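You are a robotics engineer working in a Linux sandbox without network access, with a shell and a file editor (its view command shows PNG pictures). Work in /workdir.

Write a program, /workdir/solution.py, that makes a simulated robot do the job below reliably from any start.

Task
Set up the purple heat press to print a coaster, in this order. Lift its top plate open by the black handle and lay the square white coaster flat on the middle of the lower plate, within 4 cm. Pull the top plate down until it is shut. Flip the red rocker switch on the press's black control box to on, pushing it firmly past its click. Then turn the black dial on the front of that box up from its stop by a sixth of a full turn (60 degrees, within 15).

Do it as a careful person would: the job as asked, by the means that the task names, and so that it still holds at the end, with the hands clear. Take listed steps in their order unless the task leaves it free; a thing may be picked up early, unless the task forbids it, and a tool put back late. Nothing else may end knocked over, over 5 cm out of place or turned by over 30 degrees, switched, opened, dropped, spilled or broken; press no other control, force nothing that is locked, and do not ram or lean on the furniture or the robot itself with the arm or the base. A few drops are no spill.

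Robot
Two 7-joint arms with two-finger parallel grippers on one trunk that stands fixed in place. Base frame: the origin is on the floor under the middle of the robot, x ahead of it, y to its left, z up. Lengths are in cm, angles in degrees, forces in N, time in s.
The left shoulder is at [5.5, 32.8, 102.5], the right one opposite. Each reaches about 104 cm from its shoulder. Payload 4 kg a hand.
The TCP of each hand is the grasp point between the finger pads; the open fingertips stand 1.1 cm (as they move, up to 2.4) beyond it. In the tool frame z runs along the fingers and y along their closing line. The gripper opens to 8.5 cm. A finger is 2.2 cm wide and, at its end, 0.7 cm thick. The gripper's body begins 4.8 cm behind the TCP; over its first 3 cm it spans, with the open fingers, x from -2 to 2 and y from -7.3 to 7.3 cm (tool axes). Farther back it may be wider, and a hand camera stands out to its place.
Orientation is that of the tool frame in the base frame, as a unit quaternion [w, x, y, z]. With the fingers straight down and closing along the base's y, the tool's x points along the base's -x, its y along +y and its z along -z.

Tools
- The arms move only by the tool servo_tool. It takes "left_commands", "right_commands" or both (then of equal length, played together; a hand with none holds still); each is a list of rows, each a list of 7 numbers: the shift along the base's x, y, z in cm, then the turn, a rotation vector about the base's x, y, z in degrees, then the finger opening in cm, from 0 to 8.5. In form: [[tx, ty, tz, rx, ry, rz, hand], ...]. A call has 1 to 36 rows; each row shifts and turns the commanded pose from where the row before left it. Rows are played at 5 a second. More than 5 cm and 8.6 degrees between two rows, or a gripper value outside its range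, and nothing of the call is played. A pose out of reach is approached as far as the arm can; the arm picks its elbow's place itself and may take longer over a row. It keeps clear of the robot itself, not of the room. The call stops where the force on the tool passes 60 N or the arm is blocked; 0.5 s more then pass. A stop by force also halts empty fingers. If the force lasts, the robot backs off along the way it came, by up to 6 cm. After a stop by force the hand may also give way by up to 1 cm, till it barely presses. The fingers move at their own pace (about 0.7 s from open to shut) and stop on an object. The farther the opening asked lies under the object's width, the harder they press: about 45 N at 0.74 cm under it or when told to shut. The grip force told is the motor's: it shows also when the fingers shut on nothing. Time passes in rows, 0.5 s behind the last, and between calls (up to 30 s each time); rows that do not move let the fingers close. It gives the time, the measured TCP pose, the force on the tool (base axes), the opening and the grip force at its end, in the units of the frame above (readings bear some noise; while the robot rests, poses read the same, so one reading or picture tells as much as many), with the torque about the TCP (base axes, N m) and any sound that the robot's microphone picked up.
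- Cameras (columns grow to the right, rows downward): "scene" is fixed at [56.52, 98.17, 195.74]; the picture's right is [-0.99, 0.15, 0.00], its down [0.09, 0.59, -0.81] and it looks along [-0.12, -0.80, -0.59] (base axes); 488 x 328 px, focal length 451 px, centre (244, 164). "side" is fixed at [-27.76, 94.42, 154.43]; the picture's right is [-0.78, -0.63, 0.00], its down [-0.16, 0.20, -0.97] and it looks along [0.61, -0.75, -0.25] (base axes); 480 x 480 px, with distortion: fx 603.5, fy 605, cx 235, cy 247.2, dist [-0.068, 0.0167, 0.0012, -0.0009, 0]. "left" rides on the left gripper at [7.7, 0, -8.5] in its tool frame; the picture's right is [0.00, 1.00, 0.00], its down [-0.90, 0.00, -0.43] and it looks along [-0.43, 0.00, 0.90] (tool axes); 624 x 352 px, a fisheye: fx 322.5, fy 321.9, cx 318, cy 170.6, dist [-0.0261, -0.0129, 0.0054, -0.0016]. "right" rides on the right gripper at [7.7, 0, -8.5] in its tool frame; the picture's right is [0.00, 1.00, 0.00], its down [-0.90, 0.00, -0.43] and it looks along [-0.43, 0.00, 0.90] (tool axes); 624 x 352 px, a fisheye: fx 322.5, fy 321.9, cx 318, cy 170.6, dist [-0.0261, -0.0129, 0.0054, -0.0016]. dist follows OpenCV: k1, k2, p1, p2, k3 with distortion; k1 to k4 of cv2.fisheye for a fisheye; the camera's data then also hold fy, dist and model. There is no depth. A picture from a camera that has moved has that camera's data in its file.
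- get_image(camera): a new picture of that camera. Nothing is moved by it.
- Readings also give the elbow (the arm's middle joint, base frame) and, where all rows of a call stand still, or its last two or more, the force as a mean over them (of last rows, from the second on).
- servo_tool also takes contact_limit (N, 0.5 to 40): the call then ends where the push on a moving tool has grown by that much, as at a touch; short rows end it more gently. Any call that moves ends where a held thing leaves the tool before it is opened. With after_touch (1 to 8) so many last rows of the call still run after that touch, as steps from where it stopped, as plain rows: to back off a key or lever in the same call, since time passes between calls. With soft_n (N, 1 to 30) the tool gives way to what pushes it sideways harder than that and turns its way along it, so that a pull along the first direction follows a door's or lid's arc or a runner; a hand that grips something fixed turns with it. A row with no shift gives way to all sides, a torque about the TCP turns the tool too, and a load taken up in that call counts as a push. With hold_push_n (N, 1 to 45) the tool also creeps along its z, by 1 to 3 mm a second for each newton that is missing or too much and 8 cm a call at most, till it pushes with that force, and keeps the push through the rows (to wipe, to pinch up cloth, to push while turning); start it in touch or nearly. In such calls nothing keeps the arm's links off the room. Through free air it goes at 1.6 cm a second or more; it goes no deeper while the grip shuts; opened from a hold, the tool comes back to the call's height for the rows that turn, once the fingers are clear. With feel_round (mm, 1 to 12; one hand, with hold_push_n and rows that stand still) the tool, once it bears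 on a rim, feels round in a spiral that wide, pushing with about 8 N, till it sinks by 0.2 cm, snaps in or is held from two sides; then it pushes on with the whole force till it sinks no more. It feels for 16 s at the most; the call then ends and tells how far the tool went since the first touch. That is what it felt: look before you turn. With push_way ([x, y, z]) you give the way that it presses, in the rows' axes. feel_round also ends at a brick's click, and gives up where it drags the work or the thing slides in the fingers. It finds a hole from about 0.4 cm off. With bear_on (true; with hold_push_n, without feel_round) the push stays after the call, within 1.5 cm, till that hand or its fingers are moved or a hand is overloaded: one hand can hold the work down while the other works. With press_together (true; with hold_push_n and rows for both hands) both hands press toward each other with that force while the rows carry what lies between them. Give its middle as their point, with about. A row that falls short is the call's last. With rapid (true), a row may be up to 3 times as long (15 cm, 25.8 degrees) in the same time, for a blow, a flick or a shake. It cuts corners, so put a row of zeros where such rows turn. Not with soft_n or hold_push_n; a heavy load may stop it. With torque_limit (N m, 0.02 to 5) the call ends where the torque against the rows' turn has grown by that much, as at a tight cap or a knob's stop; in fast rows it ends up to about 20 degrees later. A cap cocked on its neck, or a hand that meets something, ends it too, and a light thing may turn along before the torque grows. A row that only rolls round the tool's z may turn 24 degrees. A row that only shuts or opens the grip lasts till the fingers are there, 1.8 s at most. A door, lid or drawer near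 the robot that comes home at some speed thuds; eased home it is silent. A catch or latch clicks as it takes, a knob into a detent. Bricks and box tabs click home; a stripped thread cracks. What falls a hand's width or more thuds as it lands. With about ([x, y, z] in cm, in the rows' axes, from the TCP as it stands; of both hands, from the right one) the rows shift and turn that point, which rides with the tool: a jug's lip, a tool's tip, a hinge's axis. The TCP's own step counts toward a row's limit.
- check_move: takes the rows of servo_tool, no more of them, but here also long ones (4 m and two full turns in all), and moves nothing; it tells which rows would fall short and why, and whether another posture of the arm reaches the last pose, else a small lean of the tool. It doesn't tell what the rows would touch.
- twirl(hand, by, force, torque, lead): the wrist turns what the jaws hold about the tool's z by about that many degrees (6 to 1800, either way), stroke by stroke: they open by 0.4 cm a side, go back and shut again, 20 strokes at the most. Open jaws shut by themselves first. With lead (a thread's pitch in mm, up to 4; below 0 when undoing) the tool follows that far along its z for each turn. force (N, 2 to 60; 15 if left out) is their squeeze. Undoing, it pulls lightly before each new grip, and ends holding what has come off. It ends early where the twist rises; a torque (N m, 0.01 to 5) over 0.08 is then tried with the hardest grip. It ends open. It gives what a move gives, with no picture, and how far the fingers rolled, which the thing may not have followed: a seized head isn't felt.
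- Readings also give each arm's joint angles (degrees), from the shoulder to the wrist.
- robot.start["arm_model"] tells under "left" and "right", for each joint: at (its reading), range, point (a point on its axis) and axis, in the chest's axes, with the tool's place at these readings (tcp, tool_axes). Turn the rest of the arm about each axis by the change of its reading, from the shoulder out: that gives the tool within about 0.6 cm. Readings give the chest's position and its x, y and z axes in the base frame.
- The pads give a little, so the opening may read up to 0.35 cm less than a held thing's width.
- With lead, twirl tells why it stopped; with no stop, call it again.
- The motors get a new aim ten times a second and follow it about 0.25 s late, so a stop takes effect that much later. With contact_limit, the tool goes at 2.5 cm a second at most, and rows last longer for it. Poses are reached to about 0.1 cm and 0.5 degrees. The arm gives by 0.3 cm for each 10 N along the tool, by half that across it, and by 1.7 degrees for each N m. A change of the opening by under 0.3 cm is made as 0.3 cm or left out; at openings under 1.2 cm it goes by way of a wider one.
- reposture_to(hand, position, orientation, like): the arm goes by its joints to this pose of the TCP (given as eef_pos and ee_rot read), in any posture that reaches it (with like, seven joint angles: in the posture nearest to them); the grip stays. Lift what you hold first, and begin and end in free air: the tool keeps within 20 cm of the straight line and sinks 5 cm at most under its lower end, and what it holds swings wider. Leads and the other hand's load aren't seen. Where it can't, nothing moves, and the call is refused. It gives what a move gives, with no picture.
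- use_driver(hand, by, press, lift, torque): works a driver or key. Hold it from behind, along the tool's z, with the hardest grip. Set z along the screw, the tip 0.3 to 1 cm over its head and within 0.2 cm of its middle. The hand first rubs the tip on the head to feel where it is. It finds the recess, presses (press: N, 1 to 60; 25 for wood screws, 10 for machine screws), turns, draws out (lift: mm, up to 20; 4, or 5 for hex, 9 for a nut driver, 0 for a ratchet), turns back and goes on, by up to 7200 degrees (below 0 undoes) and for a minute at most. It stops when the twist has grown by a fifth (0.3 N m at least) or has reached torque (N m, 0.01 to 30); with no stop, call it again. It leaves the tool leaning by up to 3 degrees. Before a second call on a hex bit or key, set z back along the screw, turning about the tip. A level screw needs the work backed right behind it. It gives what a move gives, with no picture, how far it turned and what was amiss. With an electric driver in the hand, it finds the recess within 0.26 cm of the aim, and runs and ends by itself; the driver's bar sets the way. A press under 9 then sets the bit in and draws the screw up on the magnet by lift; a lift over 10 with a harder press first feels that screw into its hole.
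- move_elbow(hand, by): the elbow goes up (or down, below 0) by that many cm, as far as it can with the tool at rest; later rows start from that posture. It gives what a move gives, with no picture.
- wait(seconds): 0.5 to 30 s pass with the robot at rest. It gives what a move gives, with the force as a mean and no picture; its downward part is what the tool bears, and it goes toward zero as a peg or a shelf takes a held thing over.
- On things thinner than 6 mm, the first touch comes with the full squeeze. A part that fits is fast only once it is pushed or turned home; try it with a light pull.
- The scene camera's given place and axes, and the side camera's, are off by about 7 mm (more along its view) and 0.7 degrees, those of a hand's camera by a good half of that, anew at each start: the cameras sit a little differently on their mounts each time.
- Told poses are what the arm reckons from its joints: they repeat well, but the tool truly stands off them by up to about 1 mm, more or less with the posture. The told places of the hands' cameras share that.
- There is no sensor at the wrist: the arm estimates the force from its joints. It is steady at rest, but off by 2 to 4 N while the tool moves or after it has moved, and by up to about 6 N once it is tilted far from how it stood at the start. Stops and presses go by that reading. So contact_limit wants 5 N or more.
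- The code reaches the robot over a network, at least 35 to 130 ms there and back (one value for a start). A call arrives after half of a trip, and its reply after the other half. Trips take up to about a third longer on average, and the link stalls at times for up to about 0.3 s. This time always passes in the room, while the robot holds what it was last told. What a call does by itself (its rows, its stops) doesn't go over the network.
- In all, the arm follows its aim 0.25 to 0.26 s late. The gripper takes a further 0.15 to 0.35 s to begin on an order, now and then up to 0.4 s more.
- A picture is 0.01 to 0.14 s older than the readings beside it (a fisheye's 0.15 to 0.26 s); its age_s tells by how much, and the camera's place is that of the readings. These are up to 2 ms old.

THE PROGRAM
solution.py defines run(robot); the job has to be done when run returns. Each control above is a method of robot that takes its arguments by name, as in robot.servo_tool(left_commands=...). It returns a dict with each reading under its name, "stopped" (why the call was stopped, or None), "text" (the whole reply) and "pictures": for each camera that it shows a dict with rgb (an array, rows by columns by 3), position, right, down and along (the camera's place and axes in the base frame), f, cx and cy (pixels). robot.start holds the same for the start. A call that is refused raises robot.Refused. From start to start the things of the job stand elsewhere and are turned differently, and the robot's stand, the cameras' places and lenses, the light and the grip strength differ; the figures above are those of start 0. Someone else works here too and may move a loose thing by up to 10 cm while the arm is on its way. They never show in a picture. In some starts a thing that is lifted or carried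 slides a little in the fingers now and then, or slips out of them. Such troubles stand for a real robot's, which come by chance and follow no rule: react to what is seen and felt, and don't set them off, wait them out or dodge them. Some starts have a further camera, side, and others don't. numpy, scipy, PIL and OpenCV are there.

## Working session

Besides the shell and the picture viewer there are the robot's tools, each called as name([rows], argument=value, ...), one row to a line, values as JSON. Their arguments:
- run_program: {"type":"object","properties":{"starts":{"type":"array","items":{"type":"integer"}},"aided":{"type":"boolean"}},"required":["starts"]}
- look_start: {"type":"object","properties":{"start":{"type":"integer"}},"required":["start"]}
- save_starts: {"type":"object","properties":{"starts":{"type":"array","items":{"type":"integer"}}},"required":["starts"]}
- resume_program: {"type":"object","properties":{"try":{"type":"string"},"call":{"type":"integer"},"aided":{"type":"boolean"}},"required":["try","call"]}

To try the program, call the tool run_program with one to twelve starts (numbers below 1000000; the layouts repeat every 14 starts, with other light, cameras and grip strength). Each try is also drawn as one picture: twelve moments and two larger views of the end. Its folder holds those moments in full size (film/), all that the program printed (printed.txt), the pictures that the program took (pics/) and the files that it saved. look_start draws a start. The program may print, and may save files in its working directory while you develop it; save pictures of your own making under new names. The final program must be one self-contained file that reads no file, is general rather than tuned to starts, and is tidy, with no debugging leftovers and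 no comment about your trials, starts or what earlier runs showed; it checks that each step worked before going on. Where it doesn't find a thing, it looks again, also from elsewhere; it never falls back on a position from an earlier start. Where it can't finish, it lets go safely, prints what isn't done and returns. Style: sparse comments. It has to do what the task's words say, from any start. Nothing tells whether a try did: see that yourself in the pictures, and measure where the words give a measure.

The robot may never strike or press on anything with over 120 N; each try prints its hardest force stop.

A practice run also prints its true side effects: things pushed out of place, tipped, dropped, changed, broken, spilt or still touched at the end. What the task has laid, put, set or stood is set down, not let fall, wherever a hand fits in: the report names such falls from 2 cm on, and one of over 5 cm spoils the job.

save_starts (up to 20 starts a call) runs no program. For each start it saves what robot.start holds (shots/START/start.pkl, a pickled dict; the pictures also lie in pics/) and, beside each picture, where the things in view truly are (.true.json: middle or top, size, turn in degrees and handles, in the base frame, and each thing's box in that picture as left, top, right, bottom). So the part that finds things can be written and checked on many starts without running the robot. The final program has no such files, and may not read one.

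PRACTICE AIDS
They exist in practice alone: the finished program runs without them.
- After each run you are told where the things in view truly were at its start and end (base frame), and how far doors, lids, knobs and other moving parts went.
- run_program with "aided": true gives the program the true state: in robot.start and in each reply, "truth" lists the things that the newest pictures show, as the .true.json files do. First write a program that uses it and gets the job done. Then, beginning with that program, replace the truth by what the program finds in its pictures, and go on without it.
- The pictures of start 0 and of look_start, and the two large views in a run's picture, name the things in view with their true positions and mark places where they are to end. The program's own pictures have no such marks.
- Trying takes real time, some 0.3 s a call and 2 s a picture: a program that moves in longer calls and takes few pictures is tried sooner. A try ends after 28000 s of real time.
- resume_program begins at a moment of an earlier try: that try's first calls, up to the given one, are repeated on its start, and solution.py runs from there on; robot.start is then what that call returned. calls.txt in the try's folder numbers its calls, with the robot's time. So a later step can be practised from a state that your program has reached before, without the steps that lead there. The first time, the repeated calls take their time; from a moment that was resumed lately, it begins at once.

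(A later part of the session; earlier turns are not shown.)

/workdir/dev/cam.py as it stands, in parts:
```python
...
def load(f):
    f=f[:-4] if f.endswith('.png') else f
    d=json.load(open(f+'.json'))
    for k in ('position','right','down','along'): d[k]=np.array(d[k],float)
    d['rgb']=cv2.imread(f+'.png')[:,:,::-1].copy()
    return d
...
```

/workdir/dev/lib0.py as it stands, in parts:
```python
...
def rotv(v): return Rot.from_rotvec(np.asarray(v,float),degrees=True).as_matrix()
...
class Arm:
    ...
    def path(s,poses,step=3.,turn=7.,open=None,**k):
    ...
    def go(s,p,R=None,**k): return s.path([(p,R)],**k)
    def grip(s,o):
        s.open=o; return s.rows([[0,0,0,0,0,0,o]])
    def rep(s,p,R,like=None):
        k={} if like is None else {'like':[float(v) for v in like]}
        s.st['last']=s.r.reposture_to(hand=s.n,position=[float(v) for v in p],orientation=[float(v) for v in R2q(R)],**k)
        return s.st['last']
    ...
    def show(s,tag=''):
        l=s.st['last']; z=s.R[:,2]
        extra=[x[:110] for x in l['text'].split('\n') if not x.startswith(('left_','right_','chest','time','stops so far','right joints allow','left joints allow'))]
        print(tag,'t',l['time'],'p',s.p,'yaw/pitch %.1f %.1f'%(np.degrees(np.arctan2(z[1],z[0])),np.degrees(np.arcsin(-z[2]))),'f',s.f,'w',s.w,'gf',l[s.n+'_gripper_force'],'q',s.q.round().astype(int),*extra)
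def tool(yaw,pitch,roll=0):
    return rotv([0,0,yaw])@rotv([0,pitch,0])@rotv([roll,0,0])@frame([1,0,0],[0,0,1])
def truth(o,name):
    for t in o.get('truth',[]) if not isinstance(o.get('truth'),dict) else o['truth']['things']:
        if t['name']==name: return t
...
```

```bash
cd /workdir; python3 - <<'E'
import pickle
for s in range(20):
    st=pickle.load(open(f'shots/{s}/start.pkl','rb'))
    print(s,[round(x) for x in st['left_joint angles']],[round(x) for x in st['right_joint angles']],st['left_eef_pos'],st['right_eef_pos'],st['chest position'],list(st['pictures']))
print(st['arm_model']['right'])
E
for s in 2 6 7 9; do echo == $s; cut -c1-150 runs/010_start$s/log.txt | sed -n '5,9p;17,25p'; done; cat tools_list.py | head -30
```

```text
0 [-109, -22, -77, 90, -21, 95, -148] [-110, -22, -76, 90, -22, 95, -148] [37.41, 33.49, 112.91] [37.38, -33.53, 112.95] [-0.01, 0.0, 102.47] ['scene', 'right', 'left', 'side']
1 [-109, -22, -77, 90, -21, 95, -148] [-110, -22, -76, 90, -22, 95, -148] [37.37, 33.47, 112.93] [37.34, -33.52, 112.97] [0.0, -0.0, 102.48] ['scene', 'right', 'left', 'side']
2 [-109, -22, -77, 90, -21, 95, -148] [-110, -22, -76, 90, -22, 95, -148] [37.4, 33.52, 112.96] [37.41, -33.48, 112.93] [-0.0, 0.01, 102.48] ['scene', 'right', 'left', 'side']
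3 [110, -35, 65, 93, 32, 101, 137] [-70, 25, -102, 90, 25, 95, 150] [37.42, 33.58, 112.96] [37.37, -33.55, 112.93] [-0.0, -0.02, 102.48] ['scene', 'right', 'left', 'side']
4 [-109, -22, -77, 90, -21, 95, -148] [-110, -22, -76, 90, -22, 95, -148] [37.37, 33.51, 112.92] [37.38, -33.56, 112.93] [-0.0, -0.01, 102.46] ['scene', 'right', 'left', 'side']
5 [101, -24, 72, 93, 23, 94, 151] [-70, 25, -102, 90, 25, 95, 150] [37.41, 33.52, 112.97] [37.36, -33.53, 112.93] [0.01, 0.0, 102.47] ['scene', 'right', 'left', 'side']
6 [-109, -20, -78, 90, -20, 94, -150] [-110, -22, -76, 90, -22, 95, -148] [37.4, 33.48, 112.98] [37.37, -33.48, 112.92] [-0.01, 0.01, 102.48] ['scene', 'right', 'left', 'side']
7 [-109, -22, -77, 90, -21, 95, -148] [-110, -22, -76, 90, -22, 95, -148] [37.42, 33.52, 112.96] [37.38, -33.52, 112.92] [0.0, -0.01, 102.48] ['scene', 'right', 'left', 'side']
8 [101, -24, 72, 93, 23, 94, 151] [-70, 25, -102, 90, 25, 95, 150] [37.37, 33.58, 112.94] [37.33, -33.53, 112.93] [0.01, -0.02, 102.49] ['scene', 'right', 'left', 'side']
9 [-109, -22, -77, 90, -21, 95, -148] [-110, -22, -76, 90, -22, 95, -148] [37.46, 33.5, 112.95] [37.37, -33.5, 112.93] [0.01, -0.0, 102.48] ['scene', 'right', 'left', 'side']
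10 [-109, -20, -78, 90, -20, 94, -150] [104, -28, 70, 93, 26, 96, 147] [37.4, 33.47, 112.95] [37.43, -33.54, 112.93] [0.01, 0.01, 102.49] ['scene', 'right', 'left', 'side']
11 [110, -35, 65, 93, 32, 101, 137] [-70, 25, -102, 90, 25, 95, 150] [37.37, 33.59, 112.93] [37.34, -33.52, 112.93] [0.02, 0.0, 102.5] ['scene', 'right', 'left', 'side']
12 [101, -24, 72, 93, 23, 94, 151] [-70, 25, -102, 90, 25, 95, 150] [37.37, 33.55, 112.95] [37.33, -33.51, 112.9] [-0.01, -0.0, 102.47] ['scene', 'right', 'left', 'side']
13 [-107, -15, -83, 90, -15, 92, -157] [-110, -22, -76, 90, -22, 95, -148] [37.35, 33.53, 112.95] [37.39, -33.52, 112.93] [-0.02, 0.01, 102.48] ['scene', 'right', 'left', 'side']
14 [-109, -21, -77, 90, -21, 95, -148] [-110, -22, -76, 90, -22, 95, -148] [37.42, 33.48, 112.98] [37.38, -33.55, 112.94] [0.01, 0.0, 102.48] ['scene', 'right', 'left', 'side']
15 [-109, -22, -77, 90, -21, 95, -148] [-110, -22, -76, 90, -22, 95, -148] [37.4, 33.51, 112.95] [37.38, -33.51, 112.94] [-0.01, -0.02, 102.49] ['scene', 'right', 'left', 'side']
16 [-107, -15, -83, 90, -14, 92, -157] [-110, -22, -76, 90, -22, 95, -148] [37.31, 33.57, 112.97] [37.37, -33.56, 112.92] [0.02, -0.01, 102.49] ['scene', 'right', 'left', 'side']
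17 [-109, -22, -77, 90, -21, 95, -148] [-110, -22, -76, 90, -22, 95, -148] [37.44, 33.54, 112.98] [37.38, -33.53, 112.96] [-0.02, -0.01, 102.47] ['scene', 'right', 'left', 'side']
18 [-109, -22, -77, 90, -21, 95, -148] [-110, -22, -76, 90, -22, 95, -148] [37.33, 33.47, 112.87] [37.39, -33.5, 112.94] [-0.01, -0.02, 102.5] ['scene', 'right', 'left', 'side']
19 [101, -24, 72, 93, 23, 94, 151] [-70, 25, -102, 90, 25, 95, 150] [37.37, 33.57, 112.95] [37.35, -33.51, 112.96] [0.01, 0.0, 102.49] ['scene', 'right', 'left', 'side']
{'at': [-70.4, 25.27, -101.77, 89.77, 24.72, 95.14, 149.8], 'range': [[-175.0, 175.0], [-126.0, 126.0], [-175.0, 175.0], [2.0, 145.0], [-175.0, 175.0], [-117.0, 117.0], [-175.0, 175.0]], 'point': [[6.0, -33.0, -12.84], [5.49, -33.18, 0.0], [7.9, -41.85, 19.03], [10.6, -49.83, 38.32], [28.24, -38.9, 40.47], [37.35, -33.59, 41.43], [37.34, -33.54, 24.69]], 'axis': [[0.0, 0.0, 1.0], [0.9421, 0.3354, 0.0], [-0.1432, 0.4021, -0.9043], [-0.4891, 0.7656, 0.4179], [-0.861, -0.5005, -0.0906], [-0.5027, 0.8645, 0.0016], [0.0, -0.0019, 1.0]], 'slides': [False, False, False, False, False, False, False], 'tcp': [37.34, -33.51, 10.48], 'tool_axes': [[-1.0, 0.0004, 0.0], [0.0004, 1.0, 0.0019], [0.0, 0.0019, -1.0]]}
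== 2
R1 t 27.6 p [ 55.15 -32.07 119.88] yaw/pitch 0.6 78.7 f [-0.9  0.4  1.6] w 8.53 gf 0.0 q [-144  -30 -102   57  -37  102 -130]
R2 t 29.9 p [ 52.9  -17.97 123.04] yaw/pitch 0.3 54.4 f [0.1 0.5 0.4] w 8.53 gf 0.0 q [ -86  -16  -87   80  -14   65 -114]
R3 t 32.0 p [ 64.79 -11.44 118.28] yaw/pitch 50.4 74.7 f [-0.2  0.3  1.9] w 5.51 gf 0.0 q [-156  -44 -123   22  -56  110  -96]
at t 33.9 p [ 67.11  -9.88 110.98] yaw/pitch 52.5 74.4 f [-0.4  0.2  3.3] w 5.51 gf 0.1 q [-150  -47 -120   36  -55  100  -91]
grip t 35.6 p [ 67.06  -9.9  111.02] yaw/pitch 52.6 74.4 f [-2.3  0.1  3.7] w 2.12 gf 37.7 q [-150  -47 -120   36  -55  100  -90]
open 8 t 43.5 p [ 68.29  -9.9  114.37] yaw/pitch 54.3 75.1 f [-9.9 -0.6 -2.9] w 2.12 gf 37.7 q [-161  -52 -124   11  -61  111 -103]
open 10 t 44.5 p [ 68.74  -9.91 115.48] yaw/pitch 36.4 69.0 f [-8.5  1.  -2.3] w 2.15 gf 38.0 q [-149  -44 -121   34  -53   96  -91]
open 20 t 45.9 p [ 71.35  -9.91 120.04] yaw/pitch 26.1 60.9 f [-13.7  -1.1  -0.8] w 2.15 gf 37.3 q [-148  -42 -118   33  -54   90  -90]
open 30 t 47.3 p [ 74.92  -9.89 123.66] yaw/pitch 20.8 52.3 f [-8.9 -1.1 -1.8] w 2.15 gf 37.9 q [-148  -42 -117   32  -55   83  -88]
open 40 t 48.8 p [ 79.17  -9.89 126.65] yaw/pitch 16.8 42.9 f [-6.7  0.4 -1.6] w 2.15 gf 37.9 q [-148  -42 -115   32  -57   73  -86]
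open 45 t 50.2 p [ 81.43  -9.88 127.86] yaw/pitch 15.7 37.8 f [-6.5 -0.5  1.4] w 2.2 gf 37.4 q [-148  -43 -115   34  -58   67  -83]
open 50 t 51.6 p [ 83.75  -9.89 128.9 ] yaw/pitch 14.8 33.3 f [-7.5 -0.6 -1.4] w 2.23 gf 36.3 q [-148  -44 -115   33  -60   62  -81]
away t 55.7 p [ 71.02 -11.13 132.53] yaw/pitch 14.6 32.1 f [-1.   1.4  2.5] w 4.55 gf 0.0 q [-123  -28 -105   61  -50   54  -74]
R4 t 57.9 p [ 55.06 -18.07 119.93] yaw/pitch -0.4 55.0 f [1.2 1.3 4.1] w 4.55 gf 0.0 q [-95 -27 -81  82 -34  66 -99]
== 6
R1 t 20.8 p [ 45.05 -22.01 119.98] yaw/pitch -1.1 78.2 f [-1.8 -0.4 -4.6] w 8.53 gf 0.1 q [-105  -24  -84   73  -27   96 -143]
R2 t 23.0 p [ 42.99  -8.04 123.03] yaw/pitch 0.5 54.9 f [-1.2 -1.1 -4. ] w 8.53 gf 0.1 q [ -62  -27  -70   81  -18   72 -124]
R3 t 24.7 p [ 54.79  -1.39 118.24] yaw/pitch 50.3 74.8 f [-1.5 -0.2 -1.2] w 5.52 gf 0.1 q [-129  -36 -116   44  -46  102 -100]
at t 26.6 p [5.7090e+01 1.1000e-01 1.1102e+02] yaw/pitch 50.5 74.4 f [-1.2 -0.1 -2.8] w 5.52 gf 0.0 q [-127  -40 -117   54  -46   91  -97]
grip t 27.9 p [5.7050e+01 1.0000e-01 1.1099e+02] yaw/pitch 50.5 74.4 f [-3.7  0.3 -2.8] w 2.12 gf 31.5 q [-127  -40 -117   54  -46   91  -96]
open 8 t 35.5 p [5.8310e+01 8.0000e-02 1.1449e+02] yaw/pitch 52.4 74.8 f [-8.  -1.1 -7.8] w 2.12 gf 31.6 q [-133  -42 -119   41  -49  100 -100]
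open 10 t 36.5 p [5.8710e+01 8.0000e-02 1.1541e+02] yaw/pitch 38.9 70.7 f [-9.2 -1.3 -7.6] w 2.16 gf 31.4 q [-128  -39 -115   48  -47   92  -98]
open 20 t 37.8 p [6.1300e+01 1.0000e-01 1.2002e+02] yaw/pitch 30.5 65.5 f [-15.6  -2.8  -1.7] w 2.16 gf 32.3 q [-130  -39 -114   39  -48   93 -100]
open 30 t 39.1 p [6.4900e+01 1.1000e-01 1.2376e+02] yaw/pitch 24.0 58.5 f [-10.6  -1.7  -6.6] w 2.16 gf 31.0 q [-133  -39 -113   34  -49   90 -100]
open 40 t 40.6 p [6.911e+01 1.100e-01 1.267e+02] yaw/pitch 18.7 49.0 f [-9.4 -1.8 -5.5] w 2.12 gf 31.6 q [-132  -39 -113   35  -47   79  -98]
open 45 t 42.0 p [7.1330e+01 1.0000e-01 1.2796e+02] yaw/pitch 17.4 45.6 f [-8.6  0.1 -3.7] w 2.12 gf 31.5 q [-134  -40 -113   32  -48   77  -97]
open 50 t 43.3 p [ 73.67   0.13 128.97] yaw/pitch 16.1 40.7 f [-9.2  1.2 -5.5] w 2.16 gf 31.5 q [-133  -41 -112   34  -49   71  -96]
away t 47.4 p [ 61.56  -1.21 133.19] yaw/pitch 15.7 39.5 f [-1.1  1.2 -1.6] w 4.48 gf 0.0 q [-107  -28 -100   54  -36   66  -95]
R4 t 49.5 p [ 44.96  -7.94 119.98] yaw/pitch 1.1 55.0 f [ 0.2  0.5 -1.3] w 4.52 gf 0.0 q [ -68  -31  -71   86  -26   69 -118]
== 7
R1 t 20.1 p [ 35.05 -26.97 120.11] yaw/pitch -1.2 77.9 f [ 0.3 -0.9 -1. ] w 8.51 gf 0.0 q [ -76  -25  -49   87  -24   97 -133]
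R2 t 22.3 p [ 32.99 -12.91 122.97] yaw/pitch -0.2 55.3 f [ 1.  -2.   1.2] w 8.51 gf 0.0 q [ -48  -40  -41   92  -29   82 -109]
R3 t 24.2 p [ 44.79  -6.51 118.25] yaw/pitch 50.7 74.5 f [-0.3  1.1 -1.3] w 5.52 gf 0.0 q [-104  -26  -97   70  -38   95  -93]
at t 26.1 p [ 47.08  -4.95 110.89] yaw/pitch 50.6 74.4 f [-0.2 -0.4 -0.1] w 5.52 gf 0.0 q [-105  -30 -101   79  -42   85  -88]
grip t 28.0 p [ 47.08  -4.93 110.88] yaw/pitch 50.2 74.3 f [ 0.5 -0.2  1.2] w 2.11 gf 27.8 q [-105  -30 -101   79  -42   84  -88]
open 8 t 35.8 p [ 48.21  -4.83 114.55] yaw/pitch 52.0 74.8 f [-7.3 -0.5 -7.1] w 2.16 gf 27.4 q [-110  -31 -102   70  -43   92  -91]
open 10 t 36.7 p [ 48.56  -4.83 115.56] yaw/pitch 39.1 70.2 f [-11.7  -0.7  -4. ] w 2.16 gf 28.2 q [-104  -29  -98   74  -41   85  -90]
open 20 t 38.1 p [ 51.27  -4.82 120.05] yaw/pitch 31.3 65.6 f [-12.   -3.3  -0.8] w 2.16 gf 27.5 q [-106  -28  -96   67  -42   86  -91]
open 30 t 39.5 p [ 54.88  -4.82 123.74] yaw/pitch 25.6 60.1 f [-9.3 -0.4 -0.8] w 2.16 gf 27.5 q [-110  -29  -98   61  -42   84  -91]
open 40 t 40.9 p [ 59.07  -4.82 126.79] yaw/pitch 21.9 54.7 f [-7.6  0.  -1.8] w 2.16 gf 27.9 q [-115  -30  -99   54  -46   83  -90]
open 45 t 42.2 p [ 61.28  -4.81 128.11] yaw/pitch 20.3 51.7 f [-6.7 -1.  -1.3] w 2.16 gf 28.0 q [-118  -31  -99   52  -47   81  -89]
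open 50 t 43.6 p [ 63.62  -4.82 129.14] yaw/pitch 18.3 49.1 f [-5.6  0.3 -1.6] w 2.16 gf 27.9 q [-121  -33 -100   49  -49   80  -89]
away t 48.2 p [ 52.14  -6.18 133.69] yaw/pitch 18.7 48.2 f [1.8 2.1 1.1] w 4.51 gf 0.0 q [-93 -23 -84  59 -36  80 -93]
R4 t 50.4 p [ 35.   -13.01 120.03] yaw/pitch -0.2 54.9 f [ 0.7 -0.6  1.1] w 4.51 gf 0.0 q [ -51  -41  -44   97  -31   77 -107]
== 9
R1 t 22.2 p [ 45.08 -32.01 120.02] yaw/pitch 0.7 78.2 f [-0.8  0.7  0.5] w 8.51 gf 0.0 q [-115  -17  -87   75  -23   94 -133]
R2 t 24.5 p [ 42.96 -17.96 122.96] yaw/pitch -0.5 55.1 f [-1.8 -0.4  0.5] w 8.51 gf 0.1 q [ -56  -26  -52   90  -21   70 -109]
R3 t 26.5 p [ 54.91 -11.54 118.31] yaw/pitch 51.7 74.4 f [-0.4 -0.6  0.2] w 5.52 gf 0.0 q [-132  -31 -113   55  -44  100  -87]
at t 28.3 p [ 56.99  -9.88 110.98] yaw/pitch 51.1 74.4 f [-1.7  0.5  0.7] w 5.52 gf 0.1 q [-130  -35 -114   64  -45   90  -83]
grip t 29.9 p [ 57.07  -9.88 110.97] yaw/pitch 50.2 74.3 f [1.  1.2 0.5] w 2.11 gf 26.8 q [-130  -35 -114   65  -45   89  -83]
open 8 t 37.6 p [ 58.32  -9.87 114.47] yaw/pitch 51.2 75.0 f [-5.7 -2.1 -5.8] w 2.11 gf 26.1 q [-135  -36 -115   54  -47   97  -87]
open 10 t 38.6 p [ 58.71  -9.9  115.43] yaw/pitch 38.6 70.6 f [-8.9 -1.1 -6.1] w 2.16 gf 26.8 q [-130  -34 -112   59  -45   90  -85]
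open 20 t 40.0 p [ 61.28  -9.86 120.03] yaw/pitch 30.1 65.5 f [-12.3  -0.5  -3.4] w 2.16 gf 26.8 q [-132  -33 -112   52  -46   90  -86]
open 30 t 41.3 p [ 64.8   -9.87 123.96] yaw/pitch 25.0 59.8 f [-11.9  -1.6  -0.6] w 2.16 gf 26.0 q [-137  -34 -112   44  -49   89  -87]
open 40 t 42.7 p [ 68.89  -9.86 126.97] yaw/pitch 21.4 54.6 f [-9.1 -2.  -1.2] w 2.16 gf 26.4 q [-142  -36 -113   35  -53   88  -89]
open 45 t 44.1 p [ 71.18  -9.83 128.23] yaw/pitch 19.5 50.9 f [-9.5 -0.7 -0.9] w 2.16 gf 26.8 q [-144  -37 -113   33  -54   85  -89]
open 50 t 45.4 p [ 73.54  -9.84 129.24] yaw/pitch 17.4 45.8 f [-7.6 -1.8 -2.3] w 2.16 gf 26.2 q [-143  -37 -114   35  -52   78  -87]
away t 49.5 p [ 61.85 -11.2  133.49] yaw/pitch 17.4 45.2 f [-2.4  0.2 -0.2] w 4.51 gf 0.1 q [-119  -23 -104   54  -39   75  -85]
R4 t 51.9 p [ 44.96 -17.95 120.02] yaw/pitch 0.3 55.3 f [-0.9 -0.3 -0.4] w 4.51 gf 0.1 q [ -62  -26  -57   94  -24   66 -106]
import json,pickle,glob,sys
import numpy as np
for s in range(20):
    d=pickle.load(open(f'shots/{s}/start.pkl','rb'))
    th={}
    for f in glob.glob(f'shots/{s}/pics/*.true.json'):
        for t in json.load(open(f))['things']: th[t['name']]=t
    print('==',s,list(d['pictures']),'L',d['left_eef_pos'],'R',d['right_eef_pos'],'chest',d['chest position'], 'scene',d['pictures']['scene']['position'])
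    for n,t in th.items():
        print('    ',n,{k:v for k,v in t.items() if k in('centre','handles','axis','pivot','yaw','size','now','shut_open')})
```

```bash
cd /workdir
cat dev/sheet.py; python3 - <<'E'
import pickle,cv2,numpy as np,json,glob
for s in (2,7):
    d=pickle.load(open(f'runs/010_start{s}/data.pkl','rb'))
    ims=[d['pics'][k]['rgb'] for k in ('L1','L2','L3','L4','R1','R2','R3','R4')]
    im=np.vstack([np.hstack(ims[i:i+2]) for i in range(0,8,2)])
    cv2.imwrite(f'view/s{s}.png',im[:,:,::-1])
print({k:v for k,v in d['pics']['L1'].items() if k!='rgb'})
for s in range(14):
    th={}
    for f in glob.glob(f'shots/{s}/pics/*.true.json'):
        for t in json.load(open(f))['things']: th[t['name']]=t
    p=np.array(th['heat press top platen']['pivot'])
    if s==0:
        for n,t in th.items(): print(n,{k:v for k,v in t.items() if k not in('name','box')})
    print(s,p,[ (n[:14],(np.array(t['centre'])-p+[18,0,12.5]).round(1).tolist()) for n,t in sorted(th.items()) if 'centre' in t and ('heat' in n or 'coaster' in n)])
E
```

```text
import sys,cv2,glob,numpy as np,os
def sheet(files,out,n=2,scale=1.0,flip=False):
    ims=[]
    for f in files:
        im=cv2.imread(f)
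        if flip: im=im[::-1,::-1].copy()
        h,w=im.shape[:2]
        c=np.zeros((352,624,3),np.uint8); k=min(352/h,624/w)
        im=cv2.resize(im,(int(w*k),int(h*k))) if k!=1 else im
        c[:im.shape[0],:im.shape[1]]=im
        c=cv2.resize(c,None,fx=scale,fy=scale,interpolation=cv2.INTER_CUBIC if scale>1 else cv2.INTER_AREA)
        cv2.putText(c,os.path.basename(f)[:-4],(5,16),0,0.5,(0,255,255),1)
        ims.append(c)
    while len(ims)%n: ims.append(np.zeros_like(ims[0]))
    cv2.imwrite(out,np.vstack([np.hstack(ims[i:i+n]) for i in range(0,len(ims),n)]))
if __name__=='__main__':
    sheet(sys.argv[4:],sys.argv[1],int(sys.argv[2]),float(sys.argv[3]))
{'position': array([ 26.99,  21.02, 120.99]), 'right': array([0.2406, 0.9661, 0.0935]), 'down': array([ 0.6484, -0.2316,  0.7252]), 'along': array([ 0.7223, -0.1137, -0.6823]), 'f': 322.5, 'cx': 318.0, 'cy': 170.6, 'fy': 321.9, 'dist': array([-0.0261, -0.0129,  0.0054, -0.0016]), 'model': 'fisheye', 'age_s': 0.222}
heat press top platen {'centre': [63.4, -10.0, 102.4], 'handles': [[52.0, -10.0, 111.5]], 'moves': 'turns', 'axis': [0.0, 1.0, 0.0], 'pivot': [80.0, -10.0, 102.5], 'now': -0.0, 'shut_open': [0.0, 50.0]}
coaster blank {'centre': [41.6, -9.1, 90.2], 'size': [9.5, 9.5, 0.5], 'yaw': 172.0, 'tilt': 0, 'foot_top_z': [90.0, 90.5]}
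heat press power switch {'centre': [53.7, 9.5, 93.8], 'handles': [[53.2, 9.5, 92.9]], 'moves': 'turns', 'axis': [0.0, -1.0, 0.0], 'pivot': [53.7, 9.5, 93.8], 'now': -7.0, 'shut_open': [-7.0, 7.0]}
heat press heat dial {'centre': [53.0, 15.2, 93.8], 'handles': [[52.4, 15.2, 93.8]], 'moves': 'turns', 'axis': [1.0, 0.0, 0.0], 'pivot': [54.0, 15.2, 93.8], 'now': -0.0, 'shut_open': [0.0, 120.0]}
mug blank {'centre': [42.0, 30.6, 94.8], 'size': [11.3, 7.8, 9.5], 'yaw': -90.0, 'tilt': 0, 'foot_top_z': [90.0, 99.5]}
mug press jaw {'centre': [56.9, 51.3, 97.0], 'handles': [[54.9, 56.4, 97.5]], 'moves': 'turns', 'axis': [0.0, 0.0, -1.0], 'pivot': [63.0, 48.6, 90.0], 'now': 80.0, 'shut_open': [0.0, 80.0]}
mug press heat dial {'centre': [56.0, 60.2, 93.8], 'handles': [[55.4, 60.2, 93.8]], 'moves': 'turns', 'axis': [1.0, 0.0, 0.0], 'pivot': [57.0, 60.2, 93.8], 'now': -0.0, 'shut_open': [0.0, 120.0]}
press bench middle drawer {'centre': [51.8, 45.0, 75.3], 'handles': [[33.5, 45.0, 77.0]], 'moves': 'slides', 'axis': [-1.0, 0.0, 0.0], 'now': 0.0, 'shut_open': [0.0, 37.4]}
press cloth {'centre': [44.0, 70.0, 90.3], 'corners': [[37.5, 76.6, 90.2], [37.5, 63.6, 90.1], [50.6, 63.4, 90.1], [50.4, 76.4, 90.1]], 'top_z': 91.7, 'own_corners': [[50.6, 63.4, 90.1], [50.7, 64.0, 90.3], [50.3, 63.9, 90.4], [49.9, 63.5, 90.6]], 'lies_open': 0.27}
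0 [ 80.  -10.  102.5] [('coaster blank', [-20.4, 0.9, 0.2]), ('heat press hea', [-9.0, 25.2, 3.8]), ('heat press pow', [-8.3, 19.5, 3.8]), ('heat press top', [1.4, 0.0, 12.4]), ('mug press heat', [-6.0, 70.2, 3.8])]
1 [ 85.  -10.  102.5] [('coaster blank', [-22.1, 19.8, 0.2]), ('heat press hea', [-9.0, 25.2, 3.8]), ('heat press pow', [-8.3, 19.5, 3.8]), ('heat press top', [1.4, 0.0, 12.4]), ('mug press heat', [-6.0, 70.2, 3.8])]
2 [ 95.  -10.  102.5] [('coaster blank', [-20.9, 13.3, 0.2]), ('heat press hea', [-9.0, 25.2, 3.8]), ('heat press pow', [-8.3, 19.5, 3.8]), ('heat press top', [1.4, 0.0, 12.4])]
3 [ 90.   -5.  102.5] [('coaster blank', [-22.4, -19.1, 0.2]), ('heat press hea', [-9.0, 25.2, 3.8]), ('heat press pow', [-8.3, 19.5, 3.8]), ('heat press top', [1.4, 0.0, 12.4])]
4 [ 80.   -5.  102.5] [('coaster blank', [-21.2, -1.9, 0.2]), ('heat press hea', [-9.0, 25.2, 3.8]), ('heat press pow', [-8.3, 19.5, 3.8]), ('heat press top', [1.4, 0.0, 12.4]), ('mug press heat', [-6.0, 70.2, 3.8])]
5 [ 80.  -15.  102.5] [('coaster blank', [-22.5, 3.2, 0.2]), ('heat press hea', [-9.0, 25.2, 3.8]), ('heat press pow', [-8.3, 19.5, 3.8]), ('heat press top', [1.4, 0.0, 12.4]), ('mug press heat', [-6.0, 70.2, 3.8])]
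6 [ 85.    0.  102.5] [('coaster blank', [-21.2, -23.3, 0.2]), ('heat press hea', [-9.0, 25.2, 3.8]), ('heat press pow', [-8.3, 19.5, 3.8]), ('heat press top', [1.4, 0.0, 12.4])]
7 [ 75.   -5.  102.5] [('coaster blank', [-22.0, -7.4, 0.2]), ('heat press hea', [-9.0, 25.2, 3.8]), ('heat press pow', [-8.3, 19.5, 3.8]), ('heat press top', [1.4, 0.0, 12.4]), ('mug press heat', [-6.0, 70.2, 3.8])]
8 [ 75.  -10.  102.5] [('coaster blank', [-19.8, 22.4, 0.2]), ('heat press hea', [-9.0, 25.2, 3.8]), ('heat press pow', [-8.3, 19.5, 3.8]), ('heat press top', [1.4, 0.0, 12.4]), ('mug press heat', [-6.0, 70.2, 3.8])]
9 [ 85.  -10.  102.5] [('coaster blank', [-22.0, -6.0, 0.2]), ('heat press hea', [-9.0, 25.2, 3.8]), ('heat press pow', [-8.3, 19.5, 3.8]), ('heat press top', [1.4, 0.0, 12.4]), ('mug press heat', [-6.0, 70.2, 3.8])]
10 [ 80.  -15.  102.5] [('coaster blank', [-18.9, -12.8, 0.2]), ('heat press hea', [-9.0, 25.2, 3.8]), ('heat press pow', [-8.3, 19.5, 3.8]), ('heat press top', [1.4, 0.0, 12.4]), ('mug press heat', [-6.0, 70.2, 3.8])]
11 [ 75.  -10.  102.5] [('coaster blank', [-20.8, 6.3, 0.2]), ('heat press hea', [-9.0, 25.2, 3.8]), ('heat press pow', [-8.3, 19.5, 3.8]), ('heat press top', [1.4, 0.0, 12.4]), ('mug press heat', [-6.0, 70.2, 3.8])]
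12 [ 75.  -10.  102.5] [('coaster blank', [-22.2, -5.9, 0.2]), ('heat press hea', [-9.0, 25.2, 3.8]), ('heat press pow', [-8.3, 19.5, 3.8]), ('heat press top', [1.4, 0.0, 12.4]), ('mug press heat', [-6.0, 70.2, 3.8])]
13 [ 80.  -10.  102.5] [('coaster blank', [-20.1, -2.7, 0.2]), ('heat press hea', [-9.0, 25.2, 3.8]), ('heat press pow', [-8.3, 19.5, 3.8]), ('heat press top', [1.4, 0.0, 12.4]), ('mug press heat', [-6.0, 70.2, 3.8])]
```

View /workdir/view/s7.png

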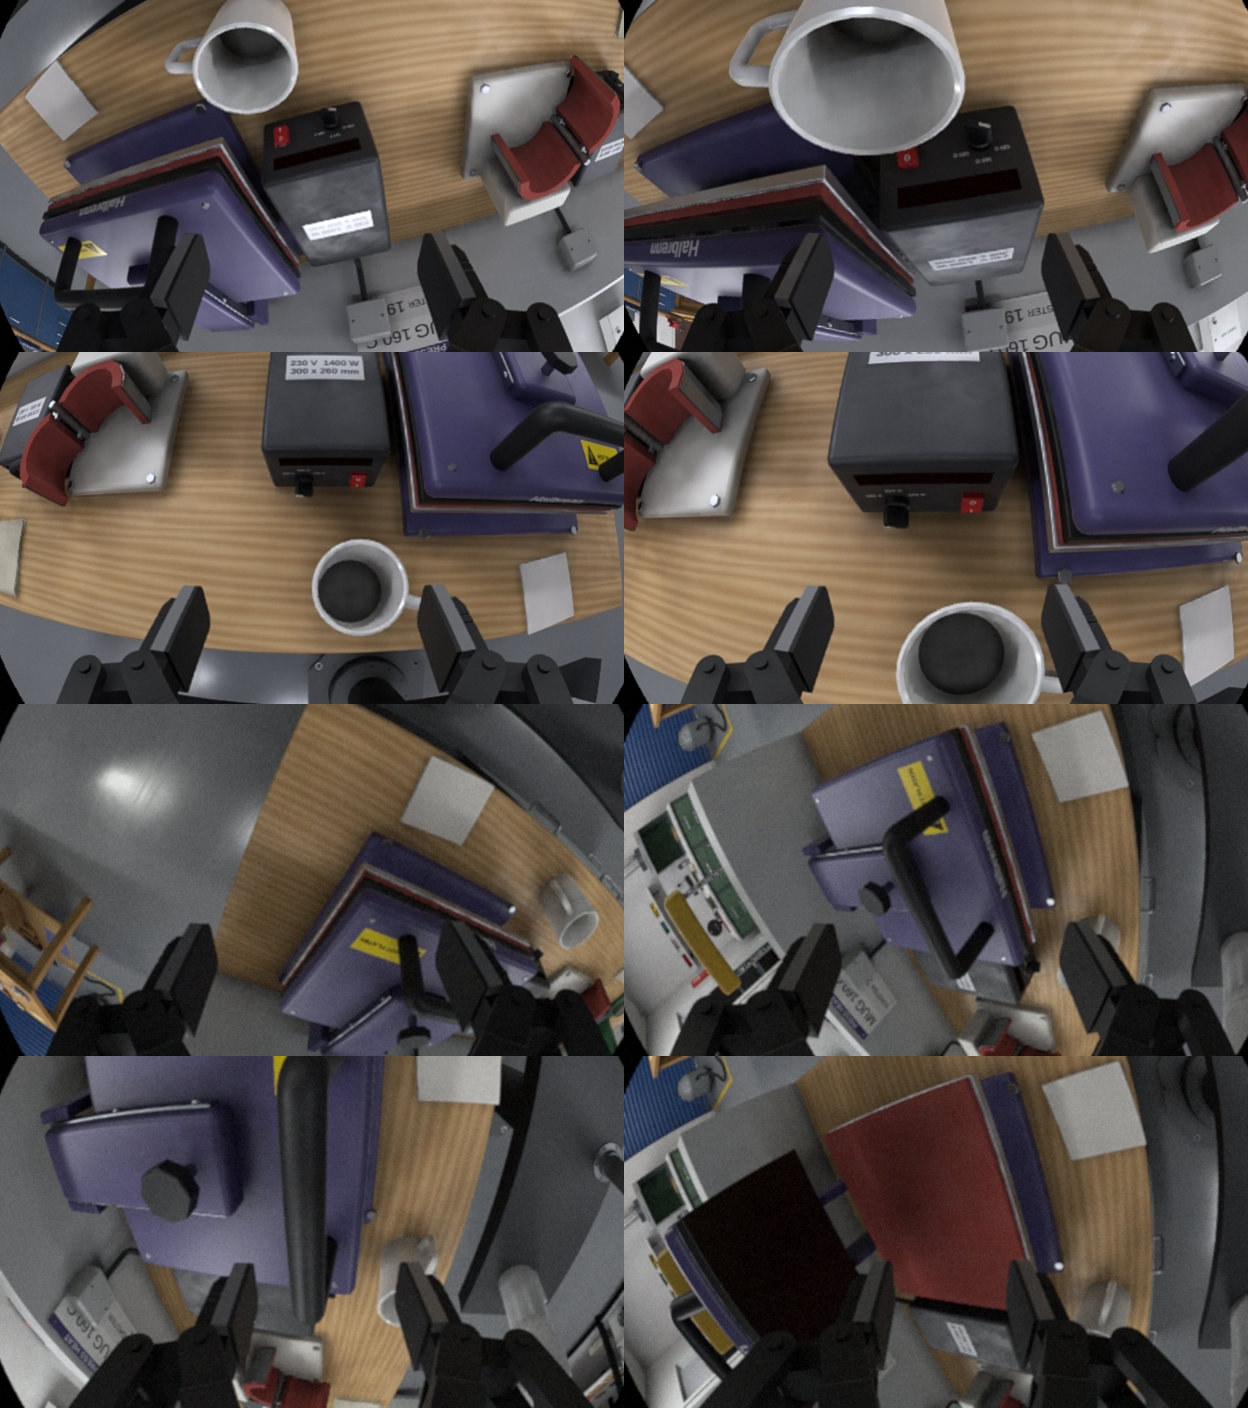

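```bash
cd /workdir; cat > dev/x4.py <<'E'

def run(robot):
    import sys
    out=sys.stdout
    sys.stdout=open('log.txt','w',buffering=1); np.set_printoptions(precision=2,suppress=True)
    st={'last':robot.start}
    L,A=Arm(robot,'left',st),Arm(robot,'right',st)
    px,py,pz=truth(robot.start,'heat press top platen')['pivot']
    O=np.array([px-18,py,90.])
    pics={'0'+k:v for k,v in robot.start['pictures'].items()}
    def snap(n,a):
        a.show(n); o=robot.get_image(camera=a.n); p=o['pictures'][a.n]
        p['tcp']=a.p; p['R']=a.R; p['w']=a.w; p['side']=a.n; p['truth']=o['truth']; pics[n]=p
        return o
    def co(o):
        t=truth(o,'coaster blank'); print('   coaster',t and (t['centre'],t['yaw'],t['tilt'])); return t and np.array(t['centre'])
    def hp(ang):
        a=np.radians(17.82+ang); return np.array([px-29.41*np.cos(a),py,pz+29.41*np.sin(a)])
    sh=np.array([5.5,-32.8,102.5])
    def ori(ang):
        for pitch in np.arange(78-.6*ang,20,-1.):
            R=tool(0,pitch,0)@rotv([8,0,0])@rotv([0,0,90])
            if np.linalg.norm(hp(ang)-31*R[:,2]-sh)<70: break
        return R
    def arc(angs,n):
        rows=[]
        for a,b in zip(angs,angs[1:]):
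            d=hp(b)-hp(a); w=Rot.from_matrix(ori(max(b,8))@ori(max(a,8)).T).as_rotvec(degrees=True)
            rows+=[[*(d/n),*(w/n),0]]*n
        return A.rows(rows)
    def main():
        L.go(L.p+[-4,0,15]); A.go(A.p+[-4,0,15])
        L.rep([30,35,128],tool(-45,30,0),[20,-10,0,110,0,20,0]); snap('LO',L)
        A.rep([30,-35,128],tool(35,30,0),[-20,-10,0,110,0,20,0]); snap('RO',A)
        A.go(O+[-22,-26,30],tool(40,42,0)); snap('R1',A)
        R=ori(8); A.open=5.5
        A.go(hp(0)-R[:,2]*14+[-3,0,0],R); snap('R2',A)
        A.go(hp(0)-R[:,2]*5,R)
        A.go(hp(0)+R[:,2]*.5,R,step=1.5); A.show('at')
        A.grip(0); A.show('grip')
        for angs in ([0,1,2,3],[3,4,5],[5,6,7],[7,8,9],[9,12,15,20],[20,25,30,35,40,45,48,50]):
            o=arc(angs,2); A.show('open %d'%angs[-1])
            if o['stopped']: return
        A.grip(4.5); A.path([(A.p-A.R[:,2]*6,None),(A.p-A.R[:,2]*6+[-10,-3,0],None)]); A.show('away')
        A.open=3
        A.go(O+[-24,-14,32],tool(35,40,0)); c=co(snap('R3',A))
        if c is None: c=np.array(truth(robot.start,'coaster blank')['centre'])
        R=tool(55,58,0); z=R[:,2]
        def tip(c,R): return np.array([c[0],c[1],c[2]+.25])-R@[-1.1,0,2.3]
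        A.go(tip(c,R)+[-3,-4,14],R); c=co(snap('C1',A))
        A.go(tip(c,R)+[0,0,2],R); c2=co(snap('C2',A))
        if c2 is not None and np.linalg.norm(c2-c)>.5: c=c2; A.go(tip(c,R)+[0,0,2],R)
        A.go(tip(c,R)+[0,0,-1],R,step=.25,contact_limit=6); A.show('touch'); print('   dz',A.p-tip(c,R))
        k=dict(hold_push_n=8,push_way=[0,0,-1])
        A.rows([[0,0,0,0,0,0,3]]*3,**k); A.show('push')
        goal=O+[-20.5,-26.5,.25]; mid=np.array([goal[0],min(c[1],max(c[1]-2,goal[1]+3)),c[2]]); near=goal+[0,3,0]
        for a,b in ((c,mid),(mid,near)):
            d=b-a; d[2]=0; n=int(np.linalg.norm(d)/1.5)+1
            A.rows([[*(d/n),0,0,0,3]]*n,**k); A.show('drag')
        c=co(snap('C3',A)); d=goal-c; d[2]=0
        A.rows([[*(d/4),0,0,0,3]]*4,**k); A.show('drag')
        A.path([(A.p+[0,0,2],None),(A.p+[-2,-3,9],None)]); c=co(snap('C4',A))
        R=tool(75,0,90); z=R[:,2]; edge=O[1]-28
        t=np.array([c[0],c[1],90.25]); t-=z*((t[1]-(edge-.9))/z[1]); g=t-z*2.4
        A.go(g-z*12+[0,0,14],tool(65,40,45)); A.show('out')
        A.go(g-z*10+[0,0,8],R); A.show('turned')
        A.go(g-z*7,R); snap('P1',A)
        A.go(g,R,step=1,contact_limit=10); A.show('in')
        A.grip(0); A.show('pinch')
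        off=c-A.p
        lay=O+[-3,-15+(c[1]-edge)+.2,9.45]-off
        A.path([(g+[0,0,2.5],R),(g+[0,2.5,4],R),(g+[2,3,12],R),(lay+[0,0,2.5],R)],step=2); A.show('over'); co(snap('P2',A))
        A.go(lay+[0,0,-.6],R,step=.25,contact_limit=5); A.show('laid'); print('   dz',A.p-lay)
        A.grip(3); A.go(A.p-z*8); A.show('back')
        A.go(A.p+[-6,-2,10],tool(60,20,45)); A.show('up')
        R=tool(25,38,0); z=R[:,2]
        c=lay+off
        A.go(tip(c,R)+[-9,-5,9],R); c=co(snap('D1',A))
        t=tip(c+[0,1.5,0],R)
        A.go(t+[0,0,2],R); snap('D2',A)
        A.go(t+[0,0,-1],R,step=.25,contact_limit=6); A.show('touch'); print('   dz',A.p-t)
        A.rows([[0,0,0,0,0,0,3]]*3,**k); A.show('push')
        d=O-c; d[2]=0; n=int(np.linalg.norm(d)/1.3)+1
        A.rows([[*(d/n),0,0,0,3]]*n,**k); A.show('drag')
        A.path([(A.p+[-1,0,1.5],None),(A.p+[-8,-3,5],None)]); co(snap('D3',A))
        A.go(O+[-24,-8,24]); snap('D4',A)
        R=ori(49); A.open=5
        A.go(hp(49)-R[:,2]*8+[-12,0,2],R); snap('H1',A)
        A.path([(hp(49)-R[:,2]*6,R),(hp(49)+R[:,2]*.4,R)],step=1.5); A.show('at')
        A.grip(0); A.show('grip')
        for angs in ([49,45,40,35,30,25,20,15,12,9],[9,7,6,5,4],[4,3,2,1,0],[0,-1,-2]):
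            o=arc(angs,2); A.show('close %d'%angs[-1])
            if o['stopped']: return
        A.grip(4.5); A.go(A.p-A.R[:,2]*12+[-2,0,0]); snap('H2',A)
        A.go([30,-35,128],tool(35,40,0)); A.show('home')
        def RR(lean,tilt=15): return rotv([-lean,0,0])@tool(0,90-tilt,0)
        L.go(O+[-20,34,26],tool(-40,40,0)); snap('L1',L)
        L.go(O+[-17,24,20],tool(0,48,-70)); snap('L2',L)
        L.open=4
        L.go(O+[-19,25,17],tool(0,35,0)); snap('L3',L)
        R=RR(25); z=R[:,2]
        sw=O+[-8.8,19.5,2.8]; g=sw-R@[1.1,0,2.4]+[-1,0,0]
        L.open=0
        L.path([(g-z*14,R),(g,R)],step=2); L.show('pre')
        L.rows([[.15,0,0,0,0,0,0]]*12,contact_limit=5); L.show('touch')
        for i in range(12):
            if 'click' in st['last']['text']: break
            o=L.rows([[.1,0,0,0,0,0,0]]*2); L.show('push')
            if o['stopped'] or abs(L.f[0])>35: break
        L.rows([[.1,0,0,0,0,0,0]]*1); L.show('firm')
        L.path([(g,R),(g-z*10,R)],step=1.5); L.show('up')
        L.grip(3.4)
        d=O+[-9.8,25.2,3.8]
        R=RR(45); z=R[:,2]; g=d-z*1.5
        L.path([(g-z*10,R),(g-z*2,R)],step=1.5); L.go(g,R,step=.7); L.show('at')
        L.grip(0); L.show('grip')
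        L.rows([[0,0,0,5,0,0,0]]*12,about=[float(v) for v in d-L.p]); L.show('turn')
        L.grip(3.4); L.go(L.p-L.R[:,2]*12); L.show('up')
        L.go(O+[-19,25,17],tool(0,35,0)); snap('L4',L)
        L.go([30,35,128],tool(-45,30,0)); L.show('home')
    try: main()
    except Exception as e:
        import traceback; traceback.print_exc(file=sys.stdout); print('EXC',repr(e)[:300],file=out)
    pickle.dump({'pics':pics,'O':O,'truth':robot.start['truth']},open('data.pkl','wb'))
E
cat dev/lib0.py dev/x4.py > solution.py
```

```text
(no output)
```

run_program(starts=[3], aided=true)

```text
start 3: the program ran to its end; ended at 164 s after 92 calls; force stops 0; side effects: none; picture: runs/011_start3/film.png
truly, at the start (base frame, cm): heat press top platen middle [73.4, -5.0, 102.4], turned to -0.0 degrees (shut 0.0, open 50.0); coaster blank middle [49.6, -24.1, 90.2], turned 162.0 degrees; heat press power switch middle [63.7, 14.5, 93.8], turned to -7.0 degrees (shut -7.0, open 7.0); heat press heat dial middle [63.0, 20.2, 93.8], turned to -0.0 degrees (shut 0.0, open 120.0); mug blank middle [52.0, 21.2, 94.8], turned -90.0 degrees; mug press jaw middle [66.9, 56.3, 97.0], turned to 80.0 degrees (shut 0.0, open 80.0)
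truly, at the end (base frame, cm): heat press top platen middle [73.4, -5.0, 102.5], turned to 0.2 degrees (shut 0.0, open 50.0); coaster blank middle [70.3, -12.4, 99.4], turned 161.0 degrees; heat press power switch middle [63.7, 14.5, 93.8], turned to 7.0 degrees (shut -7.0, open 7.0); heat press heat dial middle [63.0, 20.2, 93.8], turned to 59.6 degrees (shut 0.0, open 120.0); mug blank middle [52.0, 21.2, 94.8], turned -90.0 degrees
truly, parts that move: heat press top platen turns from 0 (shut) to 50 (open) degrees: -0 at the start, -0 to 48.9 on the way, 0.2 at the end; heat press power switch turns from -7 (shut) to 7 (open) degrees: -7 at the start, -7 to 7 on the way, 7 at the end; heat press heat dial turns from 0 (shut) to 120 (open) degrees: -0 at the start, -0 to 59.6 on the way, 59.6 at the end; mug press jaw turns from 0 (shut) to 80 (open) degrees: 80 at the start, 80 to 80 on the way, 80 at the end; mug press power switch turns from -7 (shut) to 7 (open) degrees: -7 at the start, -7 to -7 on the way, -7 at the end; mug press heat dial turns from 0 (shut) to 120 (open) degrees: -0 at the start, -0 to -0 on the way, -0 at the end
```

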